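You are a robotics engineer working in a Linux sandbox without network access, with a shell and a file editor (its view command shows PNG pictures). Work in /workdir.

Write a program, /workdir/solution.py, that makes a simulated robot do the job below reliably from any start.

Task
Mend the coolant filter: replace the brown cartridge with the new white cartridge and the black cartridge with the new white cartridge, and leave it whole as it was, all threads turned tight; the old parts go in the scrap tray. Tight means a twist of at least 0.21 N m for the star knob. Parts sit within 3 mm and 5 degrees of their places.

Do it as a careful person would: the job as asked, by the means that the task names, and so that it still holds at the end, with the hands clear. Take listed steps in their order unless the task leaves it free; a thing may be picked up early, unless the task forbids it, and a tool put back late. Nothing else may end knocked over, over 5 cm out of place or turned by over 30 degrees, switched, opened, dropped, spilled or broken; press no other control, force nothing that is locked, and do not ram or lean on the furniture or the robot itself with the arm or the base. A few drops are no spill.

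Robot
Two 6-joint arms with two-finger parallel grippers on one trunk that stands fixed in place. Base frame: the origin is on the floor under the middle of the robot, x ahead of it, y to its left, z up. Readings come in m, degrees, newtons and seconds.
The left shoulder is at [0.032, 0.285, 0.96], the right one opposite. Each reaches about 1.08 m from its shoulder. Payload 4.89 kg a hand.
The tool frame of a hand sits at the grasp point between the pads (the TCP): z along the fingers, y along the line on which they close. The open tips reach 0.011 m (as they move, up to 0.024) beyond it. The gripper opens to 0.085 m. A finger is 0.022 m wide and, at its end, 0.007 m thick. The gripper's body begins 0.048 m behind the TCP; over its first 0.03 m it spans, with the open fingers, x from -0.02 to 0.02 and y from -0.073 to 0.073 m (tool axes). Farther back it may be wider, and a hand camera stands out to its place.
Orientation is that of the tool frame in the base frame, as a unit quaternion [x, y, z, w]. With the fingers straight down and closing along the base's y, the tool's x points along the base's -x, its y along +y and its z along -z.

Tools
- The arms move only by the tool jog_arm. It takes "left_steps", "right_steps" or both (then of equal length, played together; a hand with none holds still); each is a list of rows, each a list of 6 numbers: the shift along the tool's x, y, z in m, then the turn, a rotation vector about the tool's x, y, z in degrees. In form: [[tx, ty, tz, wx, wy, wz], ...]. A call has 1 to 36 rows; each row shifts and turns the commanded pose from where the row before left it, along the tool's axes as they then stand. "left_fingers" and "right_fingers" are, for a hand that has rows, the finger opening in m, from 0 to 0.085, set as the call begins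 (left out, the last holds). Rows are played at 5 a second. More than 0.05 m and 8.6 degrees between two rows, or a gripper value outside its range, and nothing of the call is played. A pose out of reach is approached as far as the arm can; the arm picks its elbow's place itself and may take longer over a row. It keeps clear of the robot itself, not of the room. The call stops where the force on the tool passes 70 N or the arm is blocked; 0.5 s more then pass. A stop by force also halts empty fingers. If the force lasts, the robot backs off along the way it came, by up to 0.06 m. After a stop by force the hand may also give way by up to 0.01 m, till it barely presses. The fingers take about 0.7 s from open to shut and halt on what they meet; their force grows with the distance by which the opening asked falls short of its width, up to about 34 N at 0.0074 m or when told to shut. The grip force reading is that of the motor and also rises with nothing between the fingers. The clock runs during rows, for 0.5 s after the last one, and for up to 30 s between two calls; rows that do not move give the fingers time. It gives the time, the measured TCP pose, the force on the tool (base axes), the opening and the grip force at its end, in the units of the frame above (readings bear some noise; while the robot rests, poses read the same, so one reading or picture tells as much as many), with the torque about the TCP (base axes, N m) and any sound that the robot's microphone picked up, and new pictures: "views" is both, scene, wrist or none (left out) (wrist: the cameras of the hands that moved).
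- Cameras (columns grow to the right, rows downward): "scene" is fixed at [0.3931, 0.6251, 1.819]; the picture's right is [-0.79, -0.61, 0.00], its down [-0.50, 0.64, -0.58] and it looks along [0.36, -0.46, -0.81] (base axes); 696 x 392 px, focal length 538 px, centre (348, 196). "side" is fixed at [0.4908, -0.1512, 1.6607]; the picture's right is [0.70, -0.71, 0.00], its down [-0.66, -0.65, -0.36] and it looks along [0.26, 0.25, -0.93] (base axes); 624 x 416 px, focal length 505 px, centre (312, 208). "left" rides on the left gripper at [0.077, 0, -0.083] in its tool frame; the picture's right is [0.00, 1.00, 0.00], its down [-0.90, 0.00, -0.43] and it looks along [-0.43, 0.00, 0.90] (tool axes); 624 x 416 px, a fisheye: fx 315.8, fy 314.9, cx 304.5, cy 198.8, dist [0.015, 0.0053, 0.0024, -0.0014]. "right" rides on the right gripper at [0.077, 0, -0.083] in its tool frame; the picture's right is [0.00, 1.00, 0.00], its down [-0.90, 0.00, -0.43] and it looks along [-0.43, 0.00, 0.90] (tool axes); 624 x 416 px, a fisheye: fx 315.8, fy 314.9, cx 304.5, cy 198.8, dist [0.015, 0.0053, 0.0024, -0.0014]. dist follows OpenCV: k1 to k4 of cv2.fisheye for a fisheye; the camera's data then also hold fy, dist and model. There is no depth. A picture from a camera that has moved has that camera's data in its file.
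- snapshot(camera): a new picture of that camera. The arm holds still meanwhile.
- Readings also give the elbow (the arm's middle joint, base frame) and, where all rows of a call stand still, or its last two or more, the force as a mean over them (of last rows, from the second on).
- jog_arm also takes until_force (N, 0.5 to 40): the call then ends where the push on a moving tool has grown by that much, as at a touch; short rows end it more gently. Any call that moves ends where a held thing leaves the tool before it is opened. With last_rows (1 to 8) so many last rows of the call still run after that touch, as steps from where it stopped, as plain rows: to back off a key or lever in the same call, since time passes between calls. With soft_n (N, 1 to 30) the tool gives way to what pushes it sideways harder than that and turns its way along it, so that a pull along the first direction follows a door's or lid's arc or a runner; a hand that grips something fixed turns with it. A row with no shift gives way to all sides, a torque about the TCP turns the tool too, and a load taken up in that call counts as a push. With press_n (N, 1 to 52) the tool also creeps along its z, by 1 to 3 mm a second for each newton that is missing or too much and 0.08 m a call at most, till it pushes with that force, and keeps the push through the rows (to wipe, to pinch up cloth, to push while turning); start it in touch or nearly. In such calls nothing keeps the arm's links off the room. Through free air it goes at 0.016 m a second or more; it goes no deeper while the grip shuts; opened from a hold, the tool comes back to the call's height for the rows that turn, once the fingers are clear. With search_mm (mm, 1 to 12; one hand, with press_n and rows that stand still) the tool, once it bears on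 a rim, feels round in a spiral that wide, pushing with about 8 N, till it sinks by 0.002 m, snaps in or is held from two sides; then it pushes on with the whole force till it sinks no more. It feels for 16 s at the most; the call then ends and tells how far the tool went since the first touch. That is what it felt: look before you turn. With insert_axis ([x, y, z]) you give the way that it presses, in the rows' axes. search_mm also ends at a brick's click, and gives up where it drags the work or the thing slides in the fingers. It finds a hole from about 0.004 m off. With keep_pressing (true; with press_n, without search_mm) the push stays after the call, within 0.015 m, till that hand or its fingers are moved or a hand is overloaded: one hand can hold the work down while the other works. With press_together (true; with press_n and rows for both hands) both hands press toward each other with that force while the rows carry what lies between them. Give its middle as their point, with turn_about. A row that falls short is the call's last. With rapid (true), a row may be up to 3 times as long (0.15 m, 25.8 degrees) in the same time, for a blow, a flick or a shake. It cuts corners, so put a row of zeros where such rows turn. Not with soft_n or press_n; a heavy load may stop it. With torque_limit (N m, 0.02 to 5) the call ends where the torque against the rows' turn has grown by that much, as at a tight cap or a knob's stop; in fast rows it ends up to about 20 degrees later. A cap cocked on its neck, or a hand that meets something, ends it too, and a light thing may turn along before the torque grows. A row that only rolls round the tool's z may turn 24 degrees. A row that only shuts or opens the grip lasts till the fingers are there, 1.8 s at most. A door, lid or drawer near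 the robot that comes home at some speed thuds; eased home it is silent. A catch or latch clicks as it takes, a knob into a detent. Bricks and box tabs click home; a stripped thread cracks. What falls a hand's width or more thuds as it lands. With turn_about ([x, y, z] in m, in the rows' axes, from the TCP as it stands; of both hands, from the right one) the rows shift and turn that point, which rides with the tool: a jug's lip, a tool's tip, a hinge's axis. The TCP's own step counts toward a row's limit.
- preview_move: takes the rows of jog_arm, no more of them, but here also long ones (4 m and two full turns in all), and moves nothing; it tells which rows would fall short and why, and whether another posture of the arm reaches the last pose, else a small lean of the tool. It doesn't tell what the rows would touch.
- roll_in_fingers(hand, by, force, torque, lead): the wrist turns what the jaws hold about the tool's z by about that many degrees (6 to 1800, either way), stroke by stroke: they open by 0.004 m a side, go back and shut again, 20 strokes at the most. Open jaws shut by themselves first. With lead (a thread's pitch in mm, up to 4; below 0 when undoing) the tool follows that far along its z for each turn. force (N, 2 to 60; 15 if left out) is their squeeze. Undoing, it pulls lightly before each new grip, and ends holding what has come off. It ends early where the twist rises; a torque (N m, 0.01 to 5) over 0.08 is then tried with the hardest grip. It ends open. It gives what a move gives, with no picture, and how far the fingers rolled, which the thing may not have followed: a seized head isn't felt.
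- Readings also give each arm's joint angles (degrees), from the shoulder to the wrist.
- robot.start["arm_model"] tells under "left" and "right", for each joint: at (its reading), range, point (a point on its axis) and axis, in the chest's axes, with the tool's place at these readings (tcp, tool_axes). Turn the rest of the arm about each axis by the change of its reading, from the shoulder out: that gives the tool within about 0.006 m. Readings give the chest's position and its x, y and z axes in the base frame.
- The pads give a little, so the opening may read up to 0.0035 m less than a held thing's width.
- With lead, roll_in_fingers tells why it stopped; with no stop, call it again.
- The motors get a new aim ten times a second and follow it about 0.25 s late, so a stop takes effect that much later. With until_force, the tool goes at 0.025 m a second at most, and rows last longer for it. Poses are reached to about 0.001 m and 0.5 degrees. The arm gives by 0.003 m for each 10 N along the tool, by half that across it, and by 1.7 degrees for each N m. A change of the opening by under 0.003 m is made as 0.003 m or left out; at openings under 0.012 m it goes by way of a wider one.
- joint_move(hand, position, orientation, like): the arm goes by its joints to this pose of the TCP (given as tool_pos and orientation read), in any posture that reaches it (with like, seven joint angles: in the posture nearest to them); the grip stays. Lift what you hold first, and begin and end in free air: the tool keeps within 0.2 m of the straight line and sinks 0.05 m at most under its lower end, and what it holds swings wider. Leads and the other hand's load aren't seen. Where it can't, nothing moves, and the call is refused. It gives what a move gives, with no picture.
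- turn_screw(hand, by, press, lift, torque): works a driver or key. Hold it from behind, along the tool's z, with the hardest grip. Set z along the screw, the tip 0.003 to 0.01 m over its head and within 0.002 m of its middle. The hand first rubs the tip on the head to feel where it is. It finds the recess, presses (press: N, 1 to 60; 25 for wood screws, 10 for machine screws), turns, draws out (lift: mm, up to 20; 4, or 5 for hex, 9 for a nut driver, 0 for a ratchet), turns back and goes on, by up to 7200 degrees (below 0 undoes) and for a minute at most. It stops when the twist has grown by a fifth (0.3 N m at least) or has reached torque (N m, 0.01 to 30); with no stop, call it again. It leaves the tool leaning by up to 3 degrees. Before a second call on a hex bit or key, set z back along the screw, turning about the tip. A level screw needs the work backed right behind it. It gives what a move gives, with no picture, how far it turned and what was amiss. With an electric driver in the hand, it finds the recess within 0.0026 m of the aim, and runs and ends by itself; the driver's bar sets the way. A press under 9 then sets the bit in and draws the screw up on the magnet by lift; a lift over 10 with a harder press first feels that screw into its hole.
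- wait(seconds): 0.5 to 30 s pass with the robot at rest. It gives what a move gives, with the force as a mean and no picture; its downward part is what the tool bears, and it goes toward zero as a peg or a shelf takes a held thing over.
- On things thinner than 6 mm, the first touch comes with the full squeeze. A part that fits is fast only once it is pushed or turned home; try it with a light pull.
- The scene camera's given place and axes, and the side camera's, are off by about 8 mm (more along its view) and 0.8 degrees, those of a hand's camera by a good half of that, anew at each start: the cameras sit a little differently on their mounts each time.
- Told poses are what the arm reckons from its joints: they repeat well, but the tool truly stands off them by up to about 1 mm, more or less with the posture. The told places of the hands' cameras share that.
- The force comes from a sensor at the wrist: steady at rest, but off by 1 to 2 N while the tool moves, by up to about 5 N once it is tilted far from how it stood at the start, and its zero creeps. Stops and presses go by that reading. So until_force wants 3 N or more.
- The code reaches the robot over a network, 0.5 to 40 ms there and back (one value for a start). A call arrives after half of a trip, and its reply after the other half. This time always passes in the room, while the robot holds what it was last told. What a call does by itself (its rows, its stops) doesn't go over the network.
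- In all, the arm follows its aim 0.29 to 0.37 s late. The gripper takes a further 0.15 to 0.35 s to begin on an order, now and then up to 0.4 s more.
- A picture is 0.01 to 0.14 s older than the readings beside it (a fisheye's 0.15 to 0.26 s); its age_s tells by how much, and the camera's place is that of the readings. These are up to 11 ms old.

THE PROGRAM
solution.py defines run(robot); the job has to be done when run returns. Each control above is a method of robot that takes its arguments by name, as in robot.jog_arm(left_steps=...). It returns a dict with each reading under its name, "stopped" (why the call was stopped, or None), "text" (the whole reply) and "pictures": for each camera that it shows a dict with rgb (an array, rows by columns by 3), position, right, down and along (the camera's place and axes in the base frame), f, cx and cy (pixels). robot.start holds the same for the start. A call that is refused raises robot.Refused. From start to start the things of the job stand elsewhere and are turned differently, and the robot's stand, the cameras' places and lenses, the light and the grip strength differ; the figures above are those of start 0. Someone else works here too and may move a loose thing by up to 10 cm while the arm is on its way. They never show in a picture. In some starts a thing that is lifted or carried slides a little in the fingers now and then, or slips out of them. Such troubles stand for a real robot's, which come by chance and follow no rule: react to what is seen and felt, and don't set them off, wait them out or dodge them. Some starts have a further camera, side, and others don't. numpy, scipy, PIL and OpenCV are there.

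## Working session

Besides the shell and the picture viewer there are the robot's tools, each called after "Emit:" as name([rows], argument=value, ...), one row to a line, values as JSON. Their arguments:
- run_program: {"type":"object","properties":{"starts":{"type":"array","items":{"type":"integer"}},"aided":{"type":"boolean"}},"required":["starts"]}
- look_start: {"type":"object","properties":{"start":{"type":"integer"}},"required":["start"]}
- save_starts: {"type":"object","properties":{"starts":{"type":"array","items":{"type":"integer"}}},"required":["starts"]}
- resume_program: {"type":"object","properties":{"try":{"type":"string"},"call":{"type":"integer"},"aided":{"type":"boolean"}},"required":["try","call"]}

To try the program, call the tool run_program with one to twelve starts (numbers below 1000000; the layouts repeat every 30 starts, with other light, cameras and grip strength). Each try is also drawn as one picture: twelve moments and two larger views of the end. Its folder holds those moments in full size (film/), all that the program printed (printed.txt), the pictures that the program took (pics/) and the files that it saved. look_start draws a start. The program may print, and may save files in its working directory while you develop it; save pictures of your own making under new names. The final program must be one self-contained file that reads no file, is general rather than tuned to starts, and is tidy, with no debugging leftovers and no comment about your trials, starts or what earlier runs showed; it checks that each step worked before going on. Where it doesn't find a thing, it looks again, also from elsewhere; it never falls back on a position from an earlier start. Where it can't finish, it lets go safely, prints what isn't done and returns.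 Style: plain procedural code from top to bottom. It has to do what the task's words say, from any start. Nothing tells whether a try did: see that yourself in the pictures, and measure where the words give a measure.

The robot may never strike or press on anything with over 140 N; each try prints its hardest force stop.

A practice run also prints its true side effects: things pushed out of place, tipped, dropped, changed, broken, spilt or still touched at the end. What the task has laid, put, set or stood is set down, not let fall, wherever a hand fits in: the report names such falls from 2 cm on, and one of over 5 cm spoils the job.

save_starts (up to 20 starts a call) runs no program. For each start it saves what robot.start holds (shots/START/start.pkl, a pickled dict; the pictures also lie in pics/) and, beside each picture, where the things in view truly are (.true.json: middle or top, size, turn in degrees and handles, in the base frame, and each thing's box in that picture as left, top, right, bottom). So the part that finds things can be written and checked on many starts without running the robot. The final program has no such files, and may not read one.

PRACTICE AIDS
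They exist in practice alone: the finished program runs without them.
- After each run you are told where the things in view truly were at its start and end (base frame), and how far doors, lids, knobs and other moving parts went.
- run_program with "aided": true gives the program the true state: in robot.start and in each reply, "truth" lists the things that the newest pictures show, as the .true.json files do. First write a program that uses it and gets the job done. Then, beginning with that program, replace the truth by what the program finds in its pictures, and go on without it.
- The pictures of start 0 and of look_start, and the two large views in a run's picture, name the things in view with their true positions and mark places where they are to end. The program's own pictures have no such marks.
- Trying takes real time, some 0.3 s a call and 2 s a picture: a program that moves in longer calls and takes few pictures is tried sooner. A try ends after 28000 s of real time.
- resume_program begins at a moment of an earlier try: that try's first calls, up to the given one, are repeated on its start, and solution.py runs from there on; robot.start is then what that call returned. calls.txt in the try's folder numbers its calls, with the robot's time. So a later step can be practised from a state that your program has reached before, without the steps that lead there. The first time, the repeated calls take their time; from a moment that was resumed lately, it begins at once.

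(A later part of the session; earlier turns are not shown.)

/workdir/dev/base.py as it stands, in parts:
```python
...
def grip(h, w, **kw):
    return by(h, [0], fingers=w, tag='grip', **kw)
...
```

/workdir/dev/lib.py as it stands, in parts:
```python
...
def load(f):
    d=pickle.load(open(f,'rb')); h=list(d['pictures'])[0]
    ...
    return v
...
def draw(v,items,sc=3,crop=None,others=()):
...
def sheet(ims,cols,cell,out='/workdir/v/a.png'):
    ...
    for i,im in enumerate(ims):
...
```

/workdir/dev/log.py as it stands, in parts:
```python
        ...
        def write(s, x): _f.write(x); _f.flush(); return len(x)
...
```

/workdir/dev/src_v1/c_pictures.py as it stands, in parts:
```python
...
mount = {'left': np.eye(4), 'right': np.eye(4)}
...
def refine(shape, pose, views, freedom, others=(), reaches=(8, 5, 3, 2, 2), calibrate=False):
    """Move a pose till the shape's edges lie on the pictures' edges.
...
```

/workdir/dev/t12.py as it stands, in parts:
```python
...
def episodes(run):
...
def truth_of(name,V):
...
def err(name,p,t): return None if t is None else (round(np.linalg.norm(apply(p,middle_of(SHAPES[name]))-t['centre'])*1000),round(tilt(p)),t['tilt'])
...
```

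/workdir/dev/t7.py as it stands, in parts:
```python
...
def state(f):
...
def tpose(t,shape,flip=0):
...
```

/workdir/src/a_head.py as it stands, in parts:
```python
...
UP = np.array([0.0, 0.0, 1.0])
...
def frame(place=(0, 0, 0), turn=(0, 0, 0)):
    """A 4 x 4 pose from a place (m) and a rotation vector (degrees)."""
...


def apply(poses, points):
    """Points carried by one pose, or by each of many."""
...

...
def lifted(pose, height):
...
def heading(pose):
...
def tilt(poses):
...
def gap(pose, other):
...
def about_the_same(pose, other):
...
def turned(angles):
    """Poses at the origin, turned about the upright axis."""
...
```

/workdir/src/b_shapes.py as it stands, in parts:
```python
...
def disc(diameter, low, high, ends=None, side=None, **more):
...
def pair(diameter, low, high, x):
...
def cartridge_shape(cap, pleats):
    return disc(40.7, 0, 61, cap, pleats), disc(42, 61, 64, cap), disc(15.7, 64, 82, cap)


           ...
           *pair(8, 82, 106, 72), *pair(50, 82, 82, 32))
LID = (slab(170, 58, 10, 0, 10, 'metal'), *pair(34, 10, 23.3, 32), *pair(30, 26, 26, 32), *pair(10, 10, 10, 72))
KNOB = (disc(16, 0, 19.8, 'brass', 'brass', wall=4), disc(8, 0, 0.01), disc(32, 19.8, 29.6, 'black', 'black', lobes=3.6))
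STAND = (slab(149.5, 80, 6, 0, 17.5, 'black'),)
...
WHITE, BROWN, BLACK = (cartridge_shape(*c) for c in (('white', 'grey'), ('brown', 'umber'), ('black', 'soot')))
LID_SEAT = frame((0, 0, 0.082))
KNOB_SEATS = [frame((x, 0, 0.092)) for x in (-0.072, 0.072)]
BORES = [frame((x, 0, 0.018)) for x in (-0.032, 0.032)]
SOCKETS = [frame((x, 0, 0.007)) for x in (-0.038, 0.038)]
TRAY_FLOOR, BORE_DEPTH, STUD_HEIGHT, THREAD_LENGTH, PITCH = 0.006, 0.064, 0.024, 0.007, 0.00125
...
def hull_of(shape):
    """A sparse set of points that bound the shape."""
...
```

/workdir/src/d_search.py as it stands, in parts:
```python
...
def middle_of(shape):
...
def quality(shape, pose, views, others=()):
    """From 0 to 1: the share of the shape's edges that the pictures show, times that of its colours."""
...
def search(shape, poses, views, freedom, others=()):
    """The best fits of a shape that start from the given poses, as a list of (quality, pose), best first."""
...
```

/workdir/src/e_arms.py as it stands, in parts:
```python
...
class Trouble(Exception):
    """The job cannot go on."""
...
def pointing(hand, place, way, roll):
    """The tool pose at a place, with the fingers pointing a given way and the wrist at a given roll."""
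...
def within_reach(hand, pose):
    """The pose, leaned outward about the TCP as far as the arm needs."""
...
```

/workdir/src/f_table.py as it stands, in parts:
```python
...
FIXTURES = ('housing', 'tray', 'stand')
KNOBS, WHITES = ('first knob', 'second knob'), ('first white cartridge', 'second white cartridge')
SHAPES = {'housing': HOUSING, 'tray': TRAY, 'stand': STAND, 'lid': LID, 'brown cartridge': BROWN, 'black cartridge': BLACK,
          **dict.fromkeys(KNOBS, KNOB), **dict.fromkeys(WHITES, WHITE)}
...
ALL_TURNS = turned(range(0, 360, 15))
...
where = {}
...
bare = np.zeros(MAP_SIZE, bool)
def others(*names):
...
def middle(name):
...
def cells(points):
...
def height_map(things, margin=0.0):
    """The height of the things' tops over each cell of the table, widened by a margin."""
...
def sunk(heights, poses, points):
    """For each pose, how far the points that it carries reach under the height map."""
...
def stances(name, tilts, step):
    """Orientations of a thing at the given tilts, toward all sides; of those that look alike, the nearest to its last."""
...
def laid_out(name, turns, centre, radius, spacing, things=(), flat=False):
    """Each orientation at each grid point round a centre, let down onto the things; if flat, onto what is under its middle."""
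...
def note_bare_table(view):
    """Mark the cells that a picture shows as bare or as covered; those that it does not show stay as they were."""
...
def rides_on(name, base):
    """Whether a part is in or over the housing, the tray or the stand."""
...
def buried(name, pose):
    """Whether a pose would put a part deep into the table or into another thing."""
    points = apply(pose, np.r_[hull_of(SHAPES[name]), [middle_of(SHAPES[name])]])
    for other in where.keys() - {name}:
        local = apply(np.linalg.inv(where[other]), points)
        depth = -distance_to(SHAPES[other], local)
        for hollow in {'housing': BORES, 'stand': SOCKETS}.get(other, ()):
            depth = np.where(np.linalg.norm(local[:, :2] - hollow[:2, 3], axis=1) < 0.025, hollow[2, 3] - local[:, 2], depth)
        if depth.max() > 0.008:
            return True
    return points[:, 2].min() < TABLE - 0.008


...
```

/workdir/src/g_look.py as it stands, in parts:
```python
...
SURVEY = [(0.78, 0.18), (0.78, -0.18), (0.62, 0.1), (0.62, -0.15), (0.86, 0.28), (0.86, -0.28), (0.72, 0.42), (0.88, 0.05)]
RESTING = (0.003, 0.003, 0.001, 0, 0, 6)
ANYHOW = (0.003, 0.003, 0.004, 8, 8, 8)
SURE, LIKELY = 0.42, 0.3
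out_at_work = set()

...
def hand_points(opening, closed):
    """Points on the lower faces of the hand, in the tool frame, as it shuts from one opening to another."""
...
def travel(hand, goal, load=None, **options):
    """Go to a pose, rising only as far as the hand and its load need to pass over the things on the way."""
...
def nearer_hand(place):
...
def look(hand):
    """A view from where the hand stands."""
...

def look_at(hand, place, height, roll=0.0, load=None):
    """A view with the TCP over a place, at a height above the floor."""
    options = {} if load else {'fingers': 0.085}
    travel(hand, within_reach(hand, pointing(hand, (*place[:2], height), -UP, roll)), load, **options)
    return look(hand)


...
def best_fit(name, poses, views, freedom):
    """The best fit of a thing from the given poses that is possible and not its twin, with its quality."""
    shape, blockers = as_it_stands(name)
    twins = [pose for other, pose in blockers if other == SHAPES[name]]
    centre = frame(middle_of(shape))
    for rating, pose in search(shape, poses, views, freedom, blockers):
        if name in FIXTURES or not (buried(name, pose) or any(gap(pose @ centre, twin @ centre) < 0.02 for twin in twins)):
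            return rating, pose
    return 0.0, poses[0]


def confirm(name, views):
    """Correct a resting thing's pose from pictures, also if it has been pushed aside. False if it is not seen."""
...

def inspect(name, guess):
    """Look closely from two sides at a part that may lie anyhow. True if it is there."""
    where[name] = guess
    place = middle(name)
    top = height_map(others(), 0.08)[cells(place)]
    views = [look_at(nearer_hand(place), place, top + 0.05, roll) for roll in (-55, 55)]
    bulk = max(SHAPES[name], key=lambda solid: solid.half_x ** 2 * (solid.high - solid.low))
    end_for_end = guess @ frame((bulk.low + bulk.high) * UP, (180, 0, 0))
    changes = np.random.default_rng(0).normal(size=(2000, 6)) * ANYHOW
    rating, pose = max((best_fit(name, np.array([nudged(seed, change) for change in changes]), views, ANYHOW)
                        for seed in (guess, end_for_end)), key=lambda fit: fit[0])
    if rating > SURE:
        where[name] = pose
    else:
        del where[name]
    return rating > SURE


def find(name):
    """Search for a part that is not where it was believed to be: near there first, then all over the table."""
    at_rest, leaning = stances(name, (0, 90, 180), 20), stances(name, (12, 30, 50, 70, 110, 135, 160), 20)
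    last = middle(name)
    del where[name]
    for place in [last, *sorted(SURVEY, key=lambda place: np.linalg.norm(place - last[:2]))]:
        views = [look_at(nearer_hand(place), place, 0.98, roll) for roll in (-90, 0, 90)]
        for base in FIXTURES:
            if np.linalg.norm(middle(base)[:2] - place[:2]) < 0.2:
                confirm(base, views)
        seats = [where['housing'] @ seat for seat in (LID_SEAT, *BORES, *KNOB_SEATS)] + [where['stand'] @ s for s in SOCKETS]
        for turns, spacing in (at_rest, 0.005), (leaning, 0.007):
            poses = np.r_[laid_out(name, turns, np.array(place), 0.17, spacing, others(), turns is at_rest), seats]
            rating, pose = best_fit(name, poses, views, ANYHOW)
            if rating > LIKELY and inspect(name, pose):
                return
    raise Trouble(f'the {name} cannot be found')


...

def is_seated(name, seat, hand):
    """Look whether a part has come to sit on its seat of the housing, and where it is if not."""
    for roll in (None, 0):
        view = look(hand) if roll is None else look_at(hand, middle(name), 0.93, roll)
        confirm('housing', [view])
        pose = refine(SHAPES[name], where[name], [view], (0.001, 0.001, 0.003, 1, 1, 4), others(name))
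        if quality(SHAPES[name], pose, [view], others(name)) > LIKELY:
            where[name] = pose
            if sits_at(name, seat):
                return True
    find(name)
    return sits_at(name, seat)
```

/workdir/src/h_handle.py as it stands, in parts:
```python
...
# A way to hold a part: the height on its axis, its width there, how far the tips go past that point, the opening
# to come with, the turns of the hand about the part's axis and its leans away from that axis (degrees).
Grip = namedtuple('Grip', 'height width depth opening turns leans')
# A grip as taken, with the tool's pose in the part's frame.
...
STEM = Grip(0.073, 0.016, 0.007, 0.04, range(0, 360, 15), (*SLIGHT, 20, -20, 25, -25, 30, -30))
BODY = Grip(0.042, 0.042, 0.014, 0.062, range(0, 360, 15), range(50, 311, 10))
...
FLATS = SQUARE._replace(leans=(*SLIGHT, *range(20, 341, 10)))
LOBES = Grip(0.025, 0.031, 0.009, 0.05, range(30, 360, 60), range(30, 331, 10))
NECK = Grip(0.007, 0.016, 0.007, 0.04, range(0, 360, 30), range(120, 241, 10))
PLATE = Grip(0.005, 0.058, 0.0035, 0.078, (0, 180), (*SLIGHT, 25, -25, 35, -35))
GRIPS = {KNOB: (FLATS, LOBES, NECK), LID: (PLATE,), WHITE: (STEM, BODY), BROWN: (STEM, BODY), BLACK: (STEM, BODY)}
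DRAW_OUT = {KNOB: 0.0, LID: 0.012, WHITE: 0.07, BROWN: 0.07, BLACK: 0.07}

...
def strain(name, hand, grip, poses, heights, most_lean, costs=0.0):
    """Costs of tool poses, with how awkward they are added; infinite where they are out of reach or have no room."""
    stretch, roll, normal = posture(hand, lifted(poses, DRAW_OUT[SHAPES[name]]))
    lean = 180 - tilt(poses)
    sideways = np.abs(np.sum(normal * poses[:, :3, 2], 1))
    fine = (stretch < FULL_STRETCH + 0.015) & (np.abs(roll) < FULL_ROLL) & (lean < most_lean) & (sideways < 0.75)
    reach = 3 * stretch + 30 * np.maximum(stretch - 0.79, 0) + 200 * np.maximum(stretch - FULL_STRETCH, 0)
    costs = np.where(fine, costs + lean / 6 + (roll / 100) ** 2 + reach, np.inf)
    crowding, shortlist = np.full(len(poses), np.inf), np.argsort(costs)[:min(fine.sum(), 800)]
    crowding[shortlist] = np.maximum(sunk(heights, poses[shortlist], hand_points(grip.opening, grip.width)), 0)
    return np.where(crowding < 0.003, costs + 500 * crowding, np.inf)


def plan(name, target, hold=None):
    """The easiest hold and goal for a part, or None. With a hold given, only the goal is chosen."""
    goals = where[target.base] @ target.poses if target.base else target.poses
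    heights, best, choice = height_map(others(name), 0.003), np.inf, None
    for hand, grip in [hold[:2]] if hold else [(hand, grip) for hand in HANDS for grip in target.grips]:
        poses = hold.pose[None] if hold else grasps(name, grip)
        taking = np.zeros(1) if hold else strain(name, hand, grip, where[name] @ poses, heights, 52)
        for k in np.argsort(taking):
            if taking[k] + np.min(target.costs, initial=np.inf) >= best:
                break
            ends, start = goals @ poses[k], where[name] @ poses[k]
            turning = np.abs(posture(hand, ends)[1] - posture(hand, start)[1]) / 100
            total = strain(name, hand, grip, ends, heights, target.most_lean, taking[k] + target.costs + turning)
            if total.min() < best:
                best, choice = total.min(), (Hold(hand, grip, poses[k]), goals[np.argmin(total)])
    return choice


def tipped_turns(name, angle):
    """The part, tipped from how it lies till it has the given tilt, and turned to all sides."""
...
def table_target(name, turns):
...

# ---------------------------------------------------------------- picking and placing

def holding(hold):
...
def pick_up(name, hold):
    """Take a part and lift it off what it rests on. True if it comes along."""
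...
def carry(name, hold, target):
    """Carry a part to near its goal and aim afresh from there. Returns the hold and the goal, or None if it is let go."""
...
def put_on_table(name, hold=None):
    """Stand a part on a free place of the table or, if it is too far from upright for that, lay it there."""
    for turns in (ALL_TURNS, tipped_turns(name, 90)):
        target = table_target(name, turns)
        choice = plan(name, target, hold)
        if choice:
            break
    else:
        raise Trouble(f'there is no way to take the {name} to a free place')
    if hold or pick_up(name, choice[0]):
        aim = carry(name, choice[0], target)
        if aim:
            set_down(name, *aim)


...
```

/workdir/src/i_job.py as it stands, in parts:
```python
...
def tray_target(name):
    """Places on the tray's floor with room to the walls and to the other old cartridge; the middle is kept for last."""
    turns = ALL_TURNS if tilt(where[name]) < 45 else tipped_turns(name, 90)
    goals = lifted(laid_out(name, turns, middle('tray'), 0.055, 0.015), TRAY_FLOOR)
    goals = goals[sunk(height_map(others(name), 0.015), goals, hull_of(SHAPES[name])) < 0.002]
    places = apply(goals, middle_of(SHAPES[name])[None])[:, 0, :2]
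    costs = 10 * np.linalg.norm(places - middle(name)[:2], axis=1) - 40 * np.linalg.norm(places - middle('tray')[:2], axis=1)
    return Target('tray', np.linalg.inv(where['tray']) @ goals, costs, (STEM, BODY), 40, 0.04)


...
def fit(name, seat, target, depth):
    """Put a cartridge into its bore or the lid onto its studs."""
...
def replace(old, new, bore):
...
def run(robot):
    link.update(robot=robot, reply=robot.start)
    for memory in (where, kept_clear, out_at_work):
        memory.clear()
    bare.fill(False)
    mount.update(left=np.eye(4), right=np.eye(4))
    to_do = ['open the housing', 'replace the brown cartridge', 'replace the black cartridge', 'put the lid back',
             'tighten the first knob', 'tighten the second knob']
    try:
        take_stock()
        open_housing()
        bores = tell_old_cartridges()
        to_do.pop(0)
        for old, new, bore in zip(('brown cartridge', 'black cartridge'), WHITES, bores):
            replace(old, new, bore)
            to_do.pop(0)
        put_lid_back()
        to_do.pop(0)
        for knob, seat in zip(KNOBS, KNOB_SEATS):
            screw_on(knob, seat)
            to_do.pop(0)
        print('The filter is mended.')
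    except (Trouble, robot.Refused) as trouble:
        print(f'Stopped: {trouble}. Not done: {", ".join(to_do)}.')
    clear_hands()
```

```bash
cd /workdir && python3 - <<'E'
def sub(p,*prs):
    s=open(p).read()
    for a,b in prs:
        assert a in s,(p,a); s=s.replace(a,b)
    open(p,'w').write(s)
sub('src/b_shapes.py',
("KNOB = (disc(16, 0, 19.8, 'brass', 'brass', wall=4), disc(8, 0, 0.01), disc(32, 19.8, 29.6, 'black', 'black', lobes=3.6))",
 "KNOB = (disc(16, 0, 19.2, 'brass', 'brass', wall=4), disc(8, 0, 0.01), disc(31.6, 19.2, 30, 'black', 'black', lobes=3))"))
s=open('src/g_look.py').read()
a=s.index('def inspect('); b=s.index('def is_seated(')
s=s[:a]+'''def seats_for(name):
    """The poses in which a part can sit on the housing or in the stand."""
    if name in KNOBS:
        return [where['housing'] @ lifted(seat, height) @ turn for seat in KNOB_SEATS for height in (0, 0.003, THREAD_LENGTH)
                for turn in turned(range(0, 60, 12))]
    if name == 'lid':
        return [where['housing'] @ LID_SEAT]
    return [where['housing'] @ bore for bore in BORES] + [where['stand'] @ socket for socket in SOCKETS]


def locate(name, views, place, radius, spacing, step):
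    """The best fit of a lost part near a place: on a seat, else resting flat, unless it clearly leans on something."""
    shape, things = SHAPES[name], others()
    seated = [refine(shape, seat, views, RESTING, things) for seat in seats_for(name)
              if np.linalg.norm(seat[:2, 3] - place[:2]) < radius + 0.02]
    fits = [max([(0.0, np.eye(4))] + [(quality(shape, pose, views, things), pose) for pose in seated
                                       if not buried(name, pose)], key=lambda fit: fit[0])]
    for tilts, freedom in ((0, 90, 180), RESTING), ((12, 30, 50, 72, 90, 110, 135, 160), ANYHOW):
        flat = freedom is RESTING
        poses = laid_out(name, stances(name, tilts, step), place, radius, spacing * (1 if flat else 1.5), things, flat)
        fits.append(best_fit(name, poses, views, freedom))
    return fits[np.argmax([rating * favour for (rating, _), favour in zip(fits, (1.25, 1.15, 1))])]


def inspect(name, place):
    """Look closely, from three sides, for a lost part at a place. True if it is there."""
    top = height_map(others(), 0.08)[cells(place)]
    views = [look_at(nearer_hand(place), place, max(top + 0.05, place[2] + 0.09), roll, back=0.03) for roll in (-90, 0, 90)]
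    rating, pose = locate(name, views, place, 0.024, 0.003, 10)
    if rating > SURE:
        where[name] = pose
    return rating > SURE


def find(name):
    """Search for a part that is not where it was believed to be: near there first, then all over the table."""
    last = middle(name)
    del where[name]
    for place in [last, *sorted(SURVEY, key=lambda place: np.linalg.norm(place - last[:2]))]:
        views = [look_at(nearer_hand(place), place, 0.98, roll) for roll in (90, 0, -90)]
        for base in FIXTURES:
            if np.linalg.norm(middle(base)[:2] - place[:2]) < 0.2:
                confirm(base, views)
        rating, pose = locate(name, views, np.array(place), 0.2, 0.005, 20)
        if rating > LIKELY and inspect(name, apply(pose, middle_of(SHAPES[name]))):
            just_found.add(name)
            return
    raise Trouble(f'the {name} cannot be found')


def see_again(name, hand):
    """Look at a part from where the hand is, and search for it if it is gone. True if it has stayed in its place."""
    before, view, trusted = where[name], look(hand), name in just_found
    just_found.discard(name)
    for base in FIXTURES:
        if rides_on(name, base):
            confirm(base, [view])
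    if not confirm(name, [view]) and not trusted:
        find(name)
        return False
    return about_the_same(where[name], before)


'''+s[b:]
open('src/g_look.py','w').write(s)
sub('src/g_look.py',
("out_at_work = set()","out_at_work, just_found = set(), set()"),
('''def look_at(hand, place, height, roll=0.0, load=None):
    """A view with the TCP over a place, at a height above the floor."""''','''def look_at(hand, place, height, roll=0.0, load=None, back=0.0):
    """A view with the TCP over a place, at a height above the floor; back brings the camera more nearly over the place."""'''),
("    travel(hand, within_reach(hand, pointing(hand, (*place[:2], height), -UP, roll)), load, **options)",
 "    travel(hand, pointing(hand, (*place[:2], height), -UP, roll) @ frame((-back, 0, 0)), load, **options)"),
('''    twins = [pose for other, pose in blockers if other == SHAPES[name]]
    centre = frame(middle_of(shape))
    for rating, pose in search(shape, poses, views, freedom, blockers):
        if name in FIXTURES or not (buried(name, pose) or any(gap(pose @ centre, twin @ centre) < 0.02 for twin in twins)):
            return rating, pose
    return 0.0, poses[0]''','''    fits = [fit for fit in search(shape, poses, views, freedom, blockers) if name in FIXTURES or not buried(name, fit[1])]
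    return fits[0] if fits else (0.0, poses[0])'''),
("that is possible and not its twin, with its quality","that is possible, with its quality"))
sub('src/f_table.py',
('''    """Whether a pose would put a part deep into the table or into another thing."""
    points = apply(pose, np.r_[hull_of(SHAPES[name]), [middle_of(SHAPES[name])]])
    for other in where.keys() - {name}:
''','''    """Whether a pose would put a part deep into the table or into another thing."""
    points, centre = apply(pose, hull_of(SHAPES[name])), apply(pose, middle_of(SHAPES[name]))
    for other in where.keys() - {name}:
'''),
("        if depth.max() > 0.008:","        if depth.max() > 0.008 or (other not in FIXTURES and np.linalg.norm(middle(other) - centre) < 0.016):"))
sub('src/i_job.py',("(where, kept_clear, out_at_work)","(where, kept_clear, out_at_work, just_found)"))
s=open('dev/t12.py').read()
a=s.index("        at_rest, leaning"); 
s=s[:a]+'''        t0=time.time(); r,p=locate(name,V,place,0.2,0.005,20); out=[(round(r,2),err(name,p,t)),round(time.time()-t0)]
        V=[load(f) for f in fs[k+3:k+5]]
        if t and np.linalg.norm((V[0]['tool'][:3,3]-t['centre'])[:2])<0.02:
            t0=time.time(); r,p=locate(name,V,apply(p,middle_of(SHAPES[name])),0.024,0.003,10); out+=[(round(r,2),err(name,p,t)),round(time.time()-t0)]
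        print(run,name,'dist',None if t is None else round(np.linalg.norm((t['centre']-place)[:2]),2),*out,flush=True)
'''
open('dev/t12.py','w').write(s)
E
(python3 dev/t12.py 019_start0 019_start2 019_start4 017_start10 016_start1 > /tmp/a.txt 2>&1 &  python3 dev/t12.py 019_start6 019_start8 019_start9 018_start10 016_start14 > /tmp/b.txt 2>&1; wait); cat /tmp/a.txt /tmp/b.txt | sed 's/np.float64//g'
```

```text
019_start0 lid dist 0.01 ((0.73), (3, 0, 0)) 85 ((0.6), (1, 0, 0)) 7
019_start0 first white cartridge dist 0.05 ((0.74), (1, 0, 0)) 17 ((0.72), (1, 0, 0)) 4
019_start0 black cartridge dist 0.0 ((0.72), (2, 0, 0)) 15 ((0.69), (1, 0, 0)) 2
019_start2 first knob dist 0.07 ((0.53), (1, 90, 90)) 28 ((0.51), (1, 90, 90)) 3
019_start2 first knob dist 0.0 ((0.59), (1, 70, 74)) 27 ((0.55), (2, 70, 74)) 3
019_start2 second knob dist 0.05 ((0.53), (2, 180, 180)) 31
019_start4 first knob dist 0.06 ((0.38), (2, 90, 90)) 33
017_start10 black cartridge dist 0.05 ((0.65), (2, 0, 0)) 17 ((0.63), (2, 0, 0)) 4
016_start1 brown cartridge dist 0.05 ((0.56), (4, 90, 90)) 18 ((0.54), (16, 90, 90)) 4
019_start6 brown cartridge dist 0.0 ((0.7), (3, 0, 0)) 15 ((0.64), (2, 0, 0)) 5
019_start6 first white cartridge dist 0.08 ((0.72), (3, 0, 0)) 19 ((0.67), (2, 0, 0)) 3
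019_start6 black cartridge dist 0.1 ((0.6), (1, 0, 0)) 16 ((0.64), (1, 0, 0)) 4
019_start8 first knob dist 0.19 ((0.57), (0, 180, 180)) 35
019_start9 first knob dist 0.1 ((0.46), (0, 90, 90)) 30 ((0.45), (5, 98, 90)) 3
019_start9 second knob dist 0.02 ((0.65), (3, 13, 0)) 29 ((0.58), (2, 8, 0)) 6
019_start9 lid dist 0.04 ((0.77), (3, 180, 180)) 88 ((0.69), (6, 167, 180)) 10
018_start10 second knob dist 0.0 ((0.72), (1, 0, 0)) 31 ((0.67), (1, 0, 0)) 5
018_start10 brown cartridge dist 0.0 ((0.69), (2, 0, 0)) 13 ((0.62), (1, 0, 0)) 3
016_start14 black cartridge dist 0.05 ((0.49), (4, 90, 90)) 11 ((0.44), (2, 90, 90)) 2
```

```bash
cd /workdir && cat > dev/t14.py <<'E'
exec(open('/workdir/dev/t12.py').read().split("if __name__=='__main__':\n  for run")[0])
ims=[]
for run,idx in (('019_start9',1),('019_start9',2),('016_start1',0)):
    name,fs,k=list(episodes(run))[idx]; state(fs[k+3]); where.pop(name,None); V=[load(f) for f in fs[k+3:k+5]]; t=truth_of(name,V); print(t); c=np.array(t['centre'])
    for tilts,fr in (((0,90,180),RESTING),((12,30,50,72,90,110,135,160),ANYHOW)):
        P=laid_out(name,stances(name,tilts,10),c,0.024,0.003,others(),fr is RESTING)
        F=search(SHAPES[name],P,V,fr,others()); print([(round(r,2),err(name,p,t),round(p[2,3],3),buried(name,p)) for r,p in F])
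        ims.append(draw(V[0],[(SHAPES[name],F[0][1])],4,12,others()))
sheet(ims,3,(480,420))
E
python3 dev/t14.py | sed 's/np.float64//g;s/np.True_/T/g;s/np.False_/F/g'
```

```text
{'name': 'star knob', 'centre': [0.81, -0.101, 0.755], 'size': [0.032, 0.028, 0.031], 'yaw': 71.0, 'tilt': 0, 'foot_top_z': [0.74, 0.771]}
[((0.52), (1, 0, 0), (0.739), F), ((0.18), (7, 90, 0), (0.753), F), ((0.16), (8, 90, 0), (0.759), F), ((0.15), (16, 90, 0), (0.767), F), ((0.14), (15, 90, 0), (0.759), F), ((0.13), (23, 90, 0), (0.752), F)]
[((0.53), (3, 14, 0), (0.739), F), ((0.5), (3, 18, 0), (0.741), F), ((0.46), (5, 28, 0), (0.744), F), ((0.46), (5, 27, 0), (0.745), F), ((0.44), (5, 24, 0), (0.744), F), ((0.42), (6, 18, 0), (0.738), F)]
{'name': 'filter lid', 'centre': [0.659, -0.022, 0.753], 'size': [0.17, 0.058, 0.026], 'yaw': -71.0, 'tilt': 180, 'foot_top_z': [0.74, 0.766]}
[((0.61), (1, 180, 180), (0.765), F), ((0.46), (17, 180, 180), (0.765), F), ((0.45), (17, 180, 180), (0.765), F), ((0.17), (5, 0, 180), (0.744), F), ((0.16), (71, 90, 180), (0.821), F), ((0.14), (74, 90, 180), (0.823), F)]
[((0.75), (4, 173, 180), (0.763), F), ((0.58), (9, 161, 180), (0.76), T), ((0.55), (16, 164, 180), (0.76), F), ((0.5), (4, 162, 180), (0.762), F), ((0.5), (15, 152, 180), (0.763), F), ((0.49), (25, 164, 180), (0.76), F)]
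{'name': 'brown cartridge', 'centre': [0.833, -0.211, 0.768], 'size': [0.042, 0.042, 0.082], 'yaw': 6.0, 'tilt': 90, 'foot_top_z': [0.744, 0.792]}
[((0.54), (16, 90, 90), (0.768), F), ((0.42), (1, 90, 90), (0.767), F), ((0.26), (15, 90, 90), (0.767), F), ((0.25), (13, 90, 90), (0.767), F)]
[((0.48), (2, 87, 90), (0.765), F), ((0.4), (18, 98, 90), (0.772), F), ((0.39), (18, 98, 90), (0.771), F), ((0.36), (19, 118, 90), (0.79), F), ((0.36), (15, 113, 90), (0.773), T), ((0.33), (3, 103, 90), (0.778), F)]
```

View /workdir/v/a.png

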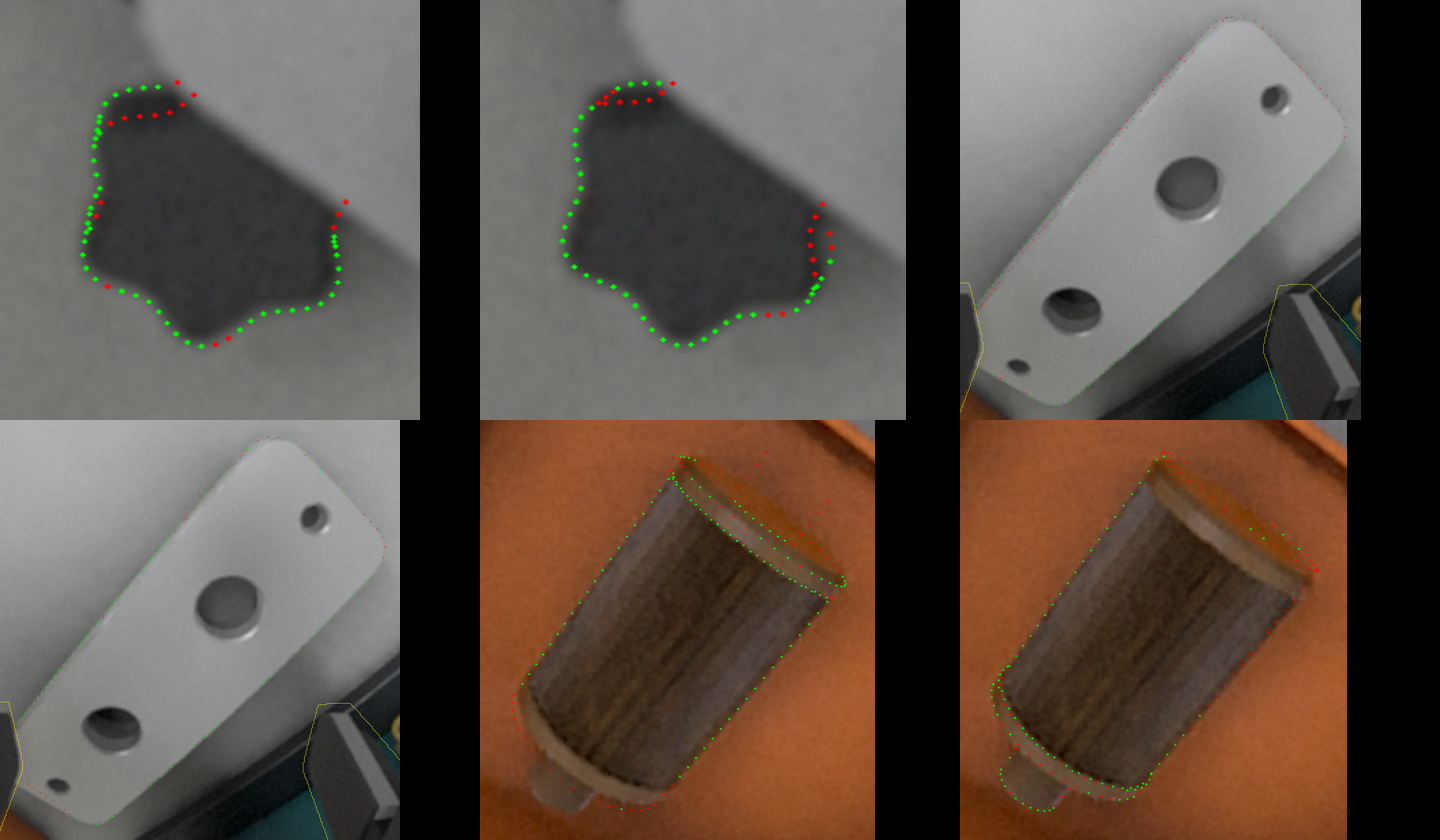

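```bash
cd /workdir && cat > dev/t14.py <<'E'
exec(open('/workdir/dev/t12.py').read().split("if __name__=='__main__':\n  for run")[0])
name,fs,k=list(episodes('019_start9'))[2]; state(fs[k+3]); where.pop(name,None); V=[load(f) for f in fs[k:k+5]]; t=truth_of(name,V)
p0=tpose(t,LID)
for D in (16,17,18,19,20,21):
  for d in (9,10):
    S=LID+(*pair(D,0,0.01,32),*pair(d,0,0.01,72)); p=refine(S,p0,V,ANYHOW,others()); print(D,d,quality(S,p,V,others()).round(3),err(name,p,t),end=' | ')
print()
C=[]
name,fs,k=list(episodes('016_start1'))[0]; state(fs[k+3]); where.pop(name,None); V=[load(f) for f in fs[k:k+5]]; t=truth_of(name,V); c=np.array(t['centre'])
P=laid_out(name,stances(name,(90,),10),c,0.024,0.003,others(),True); F=search(BROWN,P,V[3:],RESTING,others()); pa,pb=F[0][1],F[1][1]
for lo,hi,D,d in ((0,61,42,40.7),(3,61,42,40.7),(4,60,42,40),(3,61,42,40),(4,61,42,39),(3,60.5,42,40)):
    def mk(cap,pl): return ((disc(D,0,lo,cap),) if lo else ())+(disc(d,lo,hi,None if lo else cap,pl),disc(D,hi,64,cap),disc(15.7,64,82,cap))
    S=mk('brown','umber'); out=[]
    for VV in (V[:3],V[3:]):
        for p in (pb,pa): out.append(quality(S,refine(S,p,VV,RESTING,others()),VV,others()))
    keep=dict(where),dict(mount)
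    for f,n,cp in (('018_start5/v022',WHITES[0],('white','grey')),('018_start5/v027',WHITES[1],('white','grey')),('018_start5/v023',WHITES[0],('white','grey')),('018_start5/v028',WHITES[1],('white','grey')),('018_start5/v021','brown cartridge',('brown','umber')),('018_start5/v026','black cartridge',('black','soot'))):
        state(f'runs/{f}.pkl'); v=load(f'runs/{f}.pkl'); S=mk(*cp); out.append(quality(S,refine(S,where[n],[v],RESTING,others(n)),[v],others(n)))
    where.clear(); where.update(keep[0]); mount.update(keep[1])
    print(lo,hi,D,d,np.round(out,2))
E
python3 dev/t14.py | sed 's/np.float64//g;s/np.True_/T/g;s/np.False_/F/g'
```

```text
16 9 0.575 (2, 177, 180) | 16 10 0.553 (2, 177, 180) | 17 9 0.569 (2, 177, 180) | 17 10 0.548 (2, 177, 180) | 18 9 0.571 (2, 177, 180) | 18 10 0.553 (2, 177, 180) | 19 9 0.59 (2, 177, 180) | 19 10 0.575 (2, 176, 180) | 20 9 0.631 (2, 177, 180) | 20 10 0.612 (2, 177, 180) | 21 9 0.689 (1, 178, 180) | 21 10 0.665 (2, 178, 180) | 
0 61 42 40.7 [0.55 0.49 0.42 0.54 0.37 0.67 0.62 0.37 0.22 0.66]
3 61 42 40.7 [0.53 0.48 0.47 0.54 0.35 0.67 0.62 0.38 0.25 0.68]
4 60 42 40 [0.5  0.47 0.4  0.35 0.31 0.64 0.62 0.34 0.29 0.63]
3 61 42 40 [0.5  0.45 0.41 0.48 0.33 0.66 0.62 0.36 0.31 0.65]
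4 61 42 39 [0.46 0.42 0.32 0.35 0.33 0.58 0.62 0.33 0.31 0.55]
3 60.5 42 40 [0.51 0.46 0.43 0.44 0.32 0.65 0.62 0.34 0.31 0.64]
```

```bash
cd /workdir && cat > dev/sub.py <<'E'
def sub(p,*prs):
    p='/workdir/src/'+p; s=open(p).read()
    for a,b in prs:
        assert a in s,(p,a); s=s.replace(a,b)
    open(p,'w').write(s)
E
sed -i '/^C=\[\]/,$d; s/for D in (16,17,18,19,20,21)/for D in (21,21.5,22,23)/; s/for d in (9,10)/for d in (8.5,9,9.5)/' dev/t14.py; python3 dev/t14.py | sed 's/np.float64//g'
python3 - <<'E'
exec(open('/workdir/dev/sub.py').read())
sub('b_shapes.py',
("    return disc(40.7, 0, 61, cap, pleats), disc(42, 61, 64, cap), disc(15.7, 64, 82, cap)","    return disc(42, 0, 3, cap), disc(40.7, 3, 61, side=pleats), disc(42, 61, 64, cap), disc(15.7, 64, 82, cap)"),
("*pair(30, 26, 26, 32), *pair(10, 10, 10, 72))","*pair(30, 26, 26, 32), *pair(10, 10, 10, 72),\n       *pair(21.5, 0, 0.01, 32), *pair(9, 0, 0.01, 72))"))
sub('g_look.py',
("def locate(name, views, place, radius, spacing, step):","def locate(name, views, place, radius, spacing, step, enough=1.0):"),
("""    for tilts, freedom in ((0, 90, 180), RESTING), ((12, 30, 50, 72, 90, 110, 135, 160), ANYHOW):
        flat = freedom is RESTING
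        poses = laid_out(name, stances(name, tilts, step), place, radius, spacing * (1 if flat else 1.5), things, flat)
        fits.append(best_fit(name, poses, views, freedom))
""","""    resting = stances(name, (0, 73, 90, 180) if name in KNOBS else (0, 90, 180), step)
    fits.append(best_fit(name, laid_out(name, resting, place, radius, spacing, things, flat=True), views, RESTING))
    if fits[1][0] < enough:
        leaning = stances(name, (12, 30, 50, 70, 90, 110, 135, 160), step)
        fits.append(best_fit(name, laid_out(name, leaning, place, radius, 1.6 * spacing, things), views, ANYHOW))
"""),
("(1.25, 1.15, 1)","(1.4, 1.28, 1)"),
("0.2, 0.005, 20)","0.2, 0.005, 20, enough=0.5)"))
E
sed -i 's/0.2,0.005,20)/0.2,0.005,20,0.5)/' dev/t12.py
(python3 dev/t12.py 019_start0 019_start2 019_start4 016_start1 > /tmp/a.txt 2>&1 &  python3 dev/t12.py 019_start8 019_start9 016_start14 017_start28 > /tmp/b.txt 2>&1; wait); cat /tmp/a.txt /tmp/b.txt | sed 's/np.float64//g'
```

```text
21 8.5 0.686 (1, 178, 180) | 21 9 0.689 (1, 178, 180) | 21 9.5 0.683 (2, 178, 180) | 21.5 8.5 0.71 (1, 178, 180) | 21.5 9 0.714 (1, 178, 180) | 21.5 9.5 0.704 (1, 178, 180) | 22 8.5 0.72 (1, 178, 180) | 22 9 0.726 (1, 179, 180) | 22 9.5 0.714 (1, 178, 180) | 23 8.5 0.705 (2, 177, 180) | 23 9 0.708 (2, 178, 180) | 23 9.5 0.703 (2, 178, 180) | 
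019_start0 lid dist 0.01 ((0.73), (3, 0, 0)) 21 ((0.61), (1, 0, 0)) 10
019_start0 first white cartridge dist 0.05 ((0.73), (1, 0, 0)) 16 ((0.72), (1, 0, 0)) 6
019_start0 black cartridge dist 0.0 ((0.73), (1, 0, 0)) 5 ((0.72), (1, 0, 0)) 3
019_start2 first knob dist 0.07 ((0.53), (1, 90, 90)) 12 ((0.5), (1, 90, 90)) 4
019_start2 first knob dist 0.0 ((0.56), (1, 73, 74)) 17 ((0.51), (1, 73, 74)) 4
019_start2 second knob dist 0.05 ((0.53), (2, 180, 180)) 18
019_start4 first knob dist 0.06 ((0.38), (2, 90, 90)) 33
016_start1 brown cartridge dist 0.05 ((0.53), (2, 90, 90)) 9 ((0.53), (16, 90, 90)) 4
019_start8 first knob dist 0.19 ((0.57), (0, 180, 180)) 16
019_start9 first knob dist 0.1 ((0.46), (0, 90, 90)) 36 ((0.4), (3, 73, 90)) 3
019_start9 second knob dist 0.02 ((0.54), (3, 0, 0)) 18 ((0.51), (0, 0, 0)) 6
019_start9 lid dist 0.04 ((0.79), (3, 180, 180)) 26 ((0.69), (1, 180, 180)) 9
016_start14 black cartridge dist 0.05 ((0.42), (4, 90, 90)) 21 ((0.45), (16, 90, 90)) 6
017_start28 lid dist 0.0 ((0.68), (2, 0, 0)) 21 ((0.58), (1, 0, 0)) 7
```

```bash
cd /workdir && python3 - <<'E'
exec(open('/workdir/dev/sub.py').read())
sub('b_shapes.py',("pair(21.5,","pair(22,"))
s=open('src/g_look.py').read()
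a=s.index('def inspect('); b=s.index('def see_again(')
s=s[:a]+'''def inspect(name, place):
    """The best fit of a lost part at a place, looked at closely from three sides."""
    top = height_map(others(), 0.08)[cells(place)]
    views = [look_at(nearer_hand(place), place, max(top + 0.05, place[2] + 0.09), roll, back=0.03) for roll in (-90, 0, 90)]
    return locate(name, views, place, 0.024, 0.003, 10)


def find(name):
    """Search for a part that is not where it was believed to be: near there first, then all over the table."""
    last, best = middle(name), (LIKELY, None)
    del where[name]
    for place in [last, *sorted(SURVEY, key=lambda place: np.linalg.norm(place - last[:2]))]:
        views = [look_at(nearer_hand(place), place, 0.98, roll) for roll in (90, 0, -90)]
        for base in FIXTURES:
            if np.linalg.norm(middle(base)[:2] - place[:2]) < 0.2:
                confirm(base, views)
        rating, pose = locate(name, views, np.array(place), 0.2, 0.005, 20, enough=0.5)
        if rating > LIKELY:
            best = max(best, inspect(name, apply(pose, middle_of(SHAPES[name]))), key=lambda fit: fit[0])
        if best[0] > SURE:
            break
    if best[1] is None:
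        raise Trouble(f'the {name} cannot be found')
    where[name] = best[1]
    just_found.add(name)


'''+s[b:]
open('src/g_look.py','w').write(s)
E
cat > dev/t15.py <<'E'
exec(open('/workdir/dev/t12.py').read().split("if __name__=='__main__':\n  for run")[0])
import os
def setup(run,idx):
    name,fs,k=list(episodes(run))[idx]; cf=f'/tmp/setup_{run}_{idx}.pkl'
    if not os.path.exists(cf):
        bare.fill(False)
        for f in fs[:k+3]: state(f); note_bare_table(load(f))
        V=[load(f) for f in fs[k:k+3]]; r,p=locate(name,V,V[1]['tool'][:3,3],0.2,0.005,20,0.3); where[name]=p
        pickle.dump((dict(where),bare),open(cf,'wb'))
    w,b=pickle.load(open(cf,'rb')); where.clear(); where.update(w); bare[:]=b; return name
def ps(p): return f"[{p[0,3]:.3f} {p[1,3]:.3f} {p[2,3]:.3f} y{heading(p):.0f} t{tilt(p):.0f}]"
if __name__=='__main__':
  for run,idx in (('019_start4',0),('019_start2',2),('019_start8',0),('019_start9',0),('019_start2',0),('016_start1',0),('016_start14',0)):
    name=setup(run,idx); out=[]
    for turns in (ALL_TURNS,tipped_turns(name,90),tipped_turns(name,180)):
        T=table_target(name,turns); c=plan(name,T)
        out.append((len(T.poses),c and (c[0].hand,c[0].grip.width,ps(where[name]@c[0].pose),ps(c[1]),round(tilt(c[1]@c[0].pose)))))
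    print(run,name,ps(where[name]),*out,sep='\n   ')
E
python3 dev/t15.py | sed 's/np.float64//g'
```

```text
019_start4
   first knob
   [0.794 -0.038 0.756 y-89 t90]
   (3898, None)
   (3590, None)
   (3896, None)
019_start2
   second knob
   [0.873 -0.137 0.770 y135 t180]
   (6004, None)
   (5415, None)
   (6002, ('right', 0.016, '[0.866 -0.135 0.782 y165 t160]', '[0.773 -0.077 0.770 y150 t180]', 160))
019_start8
   first knob
   [0.908 0.345 0.770 y114 t180]
   (4992, None)
   (4753, ('left', 0.016, '[0.913 0.334 0.783 y-66 t150]', '[0.895 0.332 0.756 y-30 t90]', 120))
   (5002, ('left', 0.016, '[0.908 0.345 0.780 y174 t180]', '[0.908 0.325 0.770 y120 t180]', 180))
019_start9
   first knob
   [0.706 0.175 0.772 y159 t90]
   (5804, None)
   (5502, ('right', 0.016, '[0.705 0.171 0.792 y-111 t150]', '[0.664 0.116 0.754 y150 t90]', 150))
   (5814, ('left', 0.016, '[0.703 0.167 0.791 y69 t140]', '[0.672 0.129 0.770 y-75 t180]', 130))
019_start2
   first knob
   [0.813 0.197 0.754 y26 t90]
   (6964, None)
   (6485, ('left', 0.0277, '[0.815 0.170 0.773 y116 t150]', '[0.732 0.176 0.754 y30 t90]', 150))
   (6970, None)
016_start1
   brown cartridge
   [0.830 -0.169 0.767 y-84 t90]
   (1569, ('right', 0.042, '[0.836 -0.220 0.778 y96 t140]', '[0.715 -0.230 0.740 y-15 t0]', 130))
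   (632, ('right', 0.042, '[0.835 -0.211 0.775 y-84 t180]', '[0.715 -0.149 0.761 y-90 t90]', 180))
   (1564, ('right', 0.042, '[0.833 -0.198 0.777 y-84 t130]', '[0.715 -0.230 0.822 y30 t180]', 140))
016_start14
   black cartridge
   [0.770 -0.267 0.764 y-102 t90]
   (3351, ('right', 0.042, '[0.760 -0.318 0.776 y78 t140]', '[0.862 -0.207 0.740 y30 t0]', 130))
   (1936, ('right', 0.042, '[0.764 -0.309 0.775 y78 t165]', '[0.853 -0.198 0.761 y-45 t90]', 165))
   (3354, None)
```

```bash
cd /workdir && python3 - <<'E'
exec(open('/workdir/dev/sub.py').read())
sub('h_handle.py',
("""# to come with, the turns of the hand about the part's axis and its leans away from that axis (degrees).
Grip = namedtuple('Grip', 'height width depth opening turns leans')""",
"""# to come with, the turns of the hand about the part's axis, its leans away from that axis (degrees), and a cost.
Grip = namedtuple('Grip', 'height width depth opening turns leans cost', defaults=[0.0])"""),
("NECK = Grip(0.007, 0.016, 0.007, 0.04, range(0, 360, 30), range(120, 241, 10))","NECK = Grip(0.005, 0.016, 0.008, 0.032, range(0, 360, 30), range(90, 271, 10), 1.0)"),
("""GRIPS = {KNOB: (FLATS, LOBES, NECK), LID: (PLATE,), WHITE: (STEM, BODY), BROWN: (STEM, BODY), BLACK: (STEM, BODY)}
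""","""
SIDE_ON = (70, 80, 90, 100, 260, 270, 280, 290)
CRAMPED = {grip: [grip._replace(height=height, opening=grip.width + 0.01, leans=SIDE_ON, cost=4.0) for height in heights]
           for grip, heights in ((FLATS, (0.025, 0.019, 0.014)), (LOBES, (0.025, 0.019, 0.014)), (STEM, (0.078,)),
                                 (BODY, (0.015, 0.032, 0.05)))}
GRIPS = {KNOB: (FLATS, LOBES, NECK, *CRAMPED[FLATS], *CRAMPED[LOBES]), LID: (PLATE,),
         **dict.fromkeys((WHITE, BROWN, BLACK), (STEM, BODY, *CRAMPED[STEM], *CRAMPED[BODY]))}
"""),
("""    crowding, shortlist = np.full(len(poses), np.inf), np.argsort(costs)[:min(fine.sum(), 800)]
    crowding[shortlist] = np.maximum(sunk(heights, poses[shortlist], hand_points(grip.opening, grip.width)), 0)
    return np.where(crowding < 0.003, costs + 500 * crowding, np.inf)
""","""    crowding, shortlist = np.full(len(poses), np.inf), np.argsort(costs)[:min(fine.sum(), 800)]
    touch, graze = (sunk(height, poses[shortlist], hand_points(grip.opening, grip.width)) for height in heights)
    crowding[shortlist] = np.where(touch < 0.003, 500 * np.clip(graze, 0, 0.02), np.inf)
    return costs + crowding
"""),
("    heights, best, choice = height_map(others(name), 0.003), np.inf, None","    heights, best, choice = [height_map(others(name), margin) for margin in (0.0, 0.004)], np.inf, None"),
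("strain(name, hand, grip, where[name] @ poses, heights, 52)","strain(name, hand, grip, where[name] @ poses, heights, 52, grip.cost)"),
('''    """Stand a part on a free place of the table or, if it is too far from upright for that, lay it there."""
    for turns in (ALL_TURNS, tipped_turns(name, 90)):
        target = table_target(name, turns)
        choice = plan(name, target, hold)
        if choice:
            break
    else:
        raise Trouble(f'there is no way to take the {name} to a free place')
    if hold or pick_up(name, choice[0]):
        aim = carry(name, choice[0], target)
''','''    """Put a part on a free place of the table, as near to upright as one grip can bring it."""
    hold_and_target = next(filter(None, (way_to_table(name, angle, hold) for angle in (0, 90, 180))), None)
    if not hold_and_target:
        raise Trouble(f'there is no way to take the {name} to a free place')
    if hold or pick_up(name, hold_and_target[0]):
        aim = carry(name, *hold_and_target)
'''),
('''# ---------------------------------------------------------------- picking and placing
''','''def way_to_table(name, angle, hold):
    """A hold and a target for laying a part down at a tilt, such that the next grip can bring it nearer to upright."""
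    target, now = table_target(name, tipped_turns(name, angle)), where[name]
    for _ in range(12):
        choice = plan(name, target, hold)
        if not choice:
            break
        where[name] = goal = choice[1]
        good = angle == 0 or plan(name, table_target(name, tipped_turns(name, angle - 90)))
        where[name] = now
        if good:
            return choice[0], target
        alike = np.linalg.norm(target.poses[:, :3, 2:] - goal[:3, 2:], axis=1) < [0.7, 0.07]
        target = target._replace(costs=np.where(alike.all(1), np.inf, target.costs))
    return None


# ---------------------------------------------------------------- picking and placing
'''))
sub('i_job.py',("costs, (STEM, BODY), 40, 0.04)","costs, GRIPS[SHAPES[name]], 40, 0.04)"))
s=open('dev/t15.py').read(); a=s.index("    for turns in (ALL")
s=s[:a]+'''    for ang in (0,90,180):
        t0=time.time(); w=way_to_table(name,ang,None); c=w and plan(name,w[1],w[0])
        out.append((ang,round(time.time()-t0,1),c and (c[0].hand,c[0].grip[:2],ps(where[name]@c[0].pose),ps(c[1]),round(tilt(c[1]@c[0].pose)))))
        if c: break
    print(run,name,ps(where[name]),*out,sep='  ')
'''
open('dev/t15.py','w').write(s)
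E
python3 dev/t15.py | sed 's/np.float64//g'
```

```text
019_start4  first knob  [0.794 -0.038 0.756 y-89 t90]  (0, 0.8, None)  (90, 1.3, ('right', (0.005, 0.016), '[0.794 -0.043 0.772 y-89 t180]', '[0.725 -0.023 0.756 y-135 t90]', 180))
019_start2  second knob  [0.873 -0.137 0.770 y135 t180]  (0, 0.5, None)  (90, 0.5, None)  (180, 3.0, ('right', (0.005, 0.016), '[0.872 -0.140 0.782 y-105 t170]', '[0.773 -0.077 0.770 y120 t180]', 170))
019_start8  first knob  [0.908 0.345 0.770 y114 t180]  (0, 0.6, None)  (90, 4.6, ('left', (0.025, 0.0277), '[0.912 0.335 0.763 y-66 t150]', '[0.692 0.399 0.756 y-105 t90]', 120))
019_start9  first knob  [0.706 0.175 0.772 y159 t90]  (0, 0.8, None)  (90, 2.6, ('left', (0.005, 0.016), '[0.708 0.180 0.788 y69 t180]', '[0.665 0.142 0.754 y-120 t90]', 180))
019_start2  first knob  [0.813 0.197 0.754 y26 t90]  (0, 0.7, None)  (90, 4.8, ('left', (0.005, 0.016), '[0.806 0.188 0.773 y116 t150]', '[0.744 0.178 0.754 y-15 t90]', 150))
016_start1  brown cartridge  [0.830 -0.169 0.767 y-84 t90]  (0, 1.2, ('right', (0.042, 0.042), '[0.836 -0.220 0.778 y96 t140]', '[0.715 -0.230 0.740 y-15 t0]', 130))
016_start14  black cartridge  [0.770 -0.267 0.764 y-102 t90]  (0, 1.1, ('right', (0.042, 0.042), '[0.760 -0.318 0.776 y78 t140]', '[0.862 -0.207 0.740 y45 t0]', 130))
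```

```bash
cd /workdir && python3 - <<'E'
import json,glob
for s in range(30):
    T={}
    for f in glob.glob(f'shots/{s}/pics/*.true.json'):
        d=json.load(open(f)); d=d if isinstance(d,list) else d.get('things',d)
        for t in d:
            if 'centre' in t: T.setdefault(t['name'],t)
    L=[t for n,t in T.items() if 'leaflet' in n]; h=T.get('filter housing')
    print(s,h and h['centre'][:2],[(t['centre'],t['size'],t['tilt']) for t in L],[n for n in T if not any(k in n for k in ('cartridge','knob','lid','tray','housing','leaflet','plug'))])
E
```

```text
0 [0.799, 0.016] [] []
1 [0.868, 0.011] [] []
2 [0.855, 0.031] [] []
3 [0.712, 0.049] [] []
4 [0.823, 0.066] [] []
5 [0.891, 0.084] [] []
6 [0.7, 0.036] [([0.97, -0.03, 0.873], [0.42, 0.193, 0.265], 0)] []
7 [0.865, 0.005] [] []
8 [0.853, 0.062] [] []
9 [0.784, 0.005] [] []
10 [0.692, 0.096] [] []
11 [0.83, 0.078] [] []
12 [0.733, -0.035] [] []
13 [0.705, 0.016] [] []
14 [0.746, -0.084] [] []
15 [0.859, 0.007] [] []
16 [0.813, 0.045] [] []
17 [0.695, 0.087] [] []
18 [0.795, 0.019] [] []
19 [0.828, -0.015] [] []
20 [0.761, -0.1] [] []
21 [0.867, 0.013] [] []
22 [0.783, 0.055] [] []
23 [0.764, 0.06] [] []
24 [0.731, 0.006] [([0.967, -0.052, 0.873], [0.42, 0.193, 0.265], 0)] []
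25 [0.813, 0.02] [] []
26 [0.871, -0.077] [] []
27 [0.797, 0.005] [] []
28 [0.797, 0.011] [] []
29 [0.842, 0.034] [] []
```

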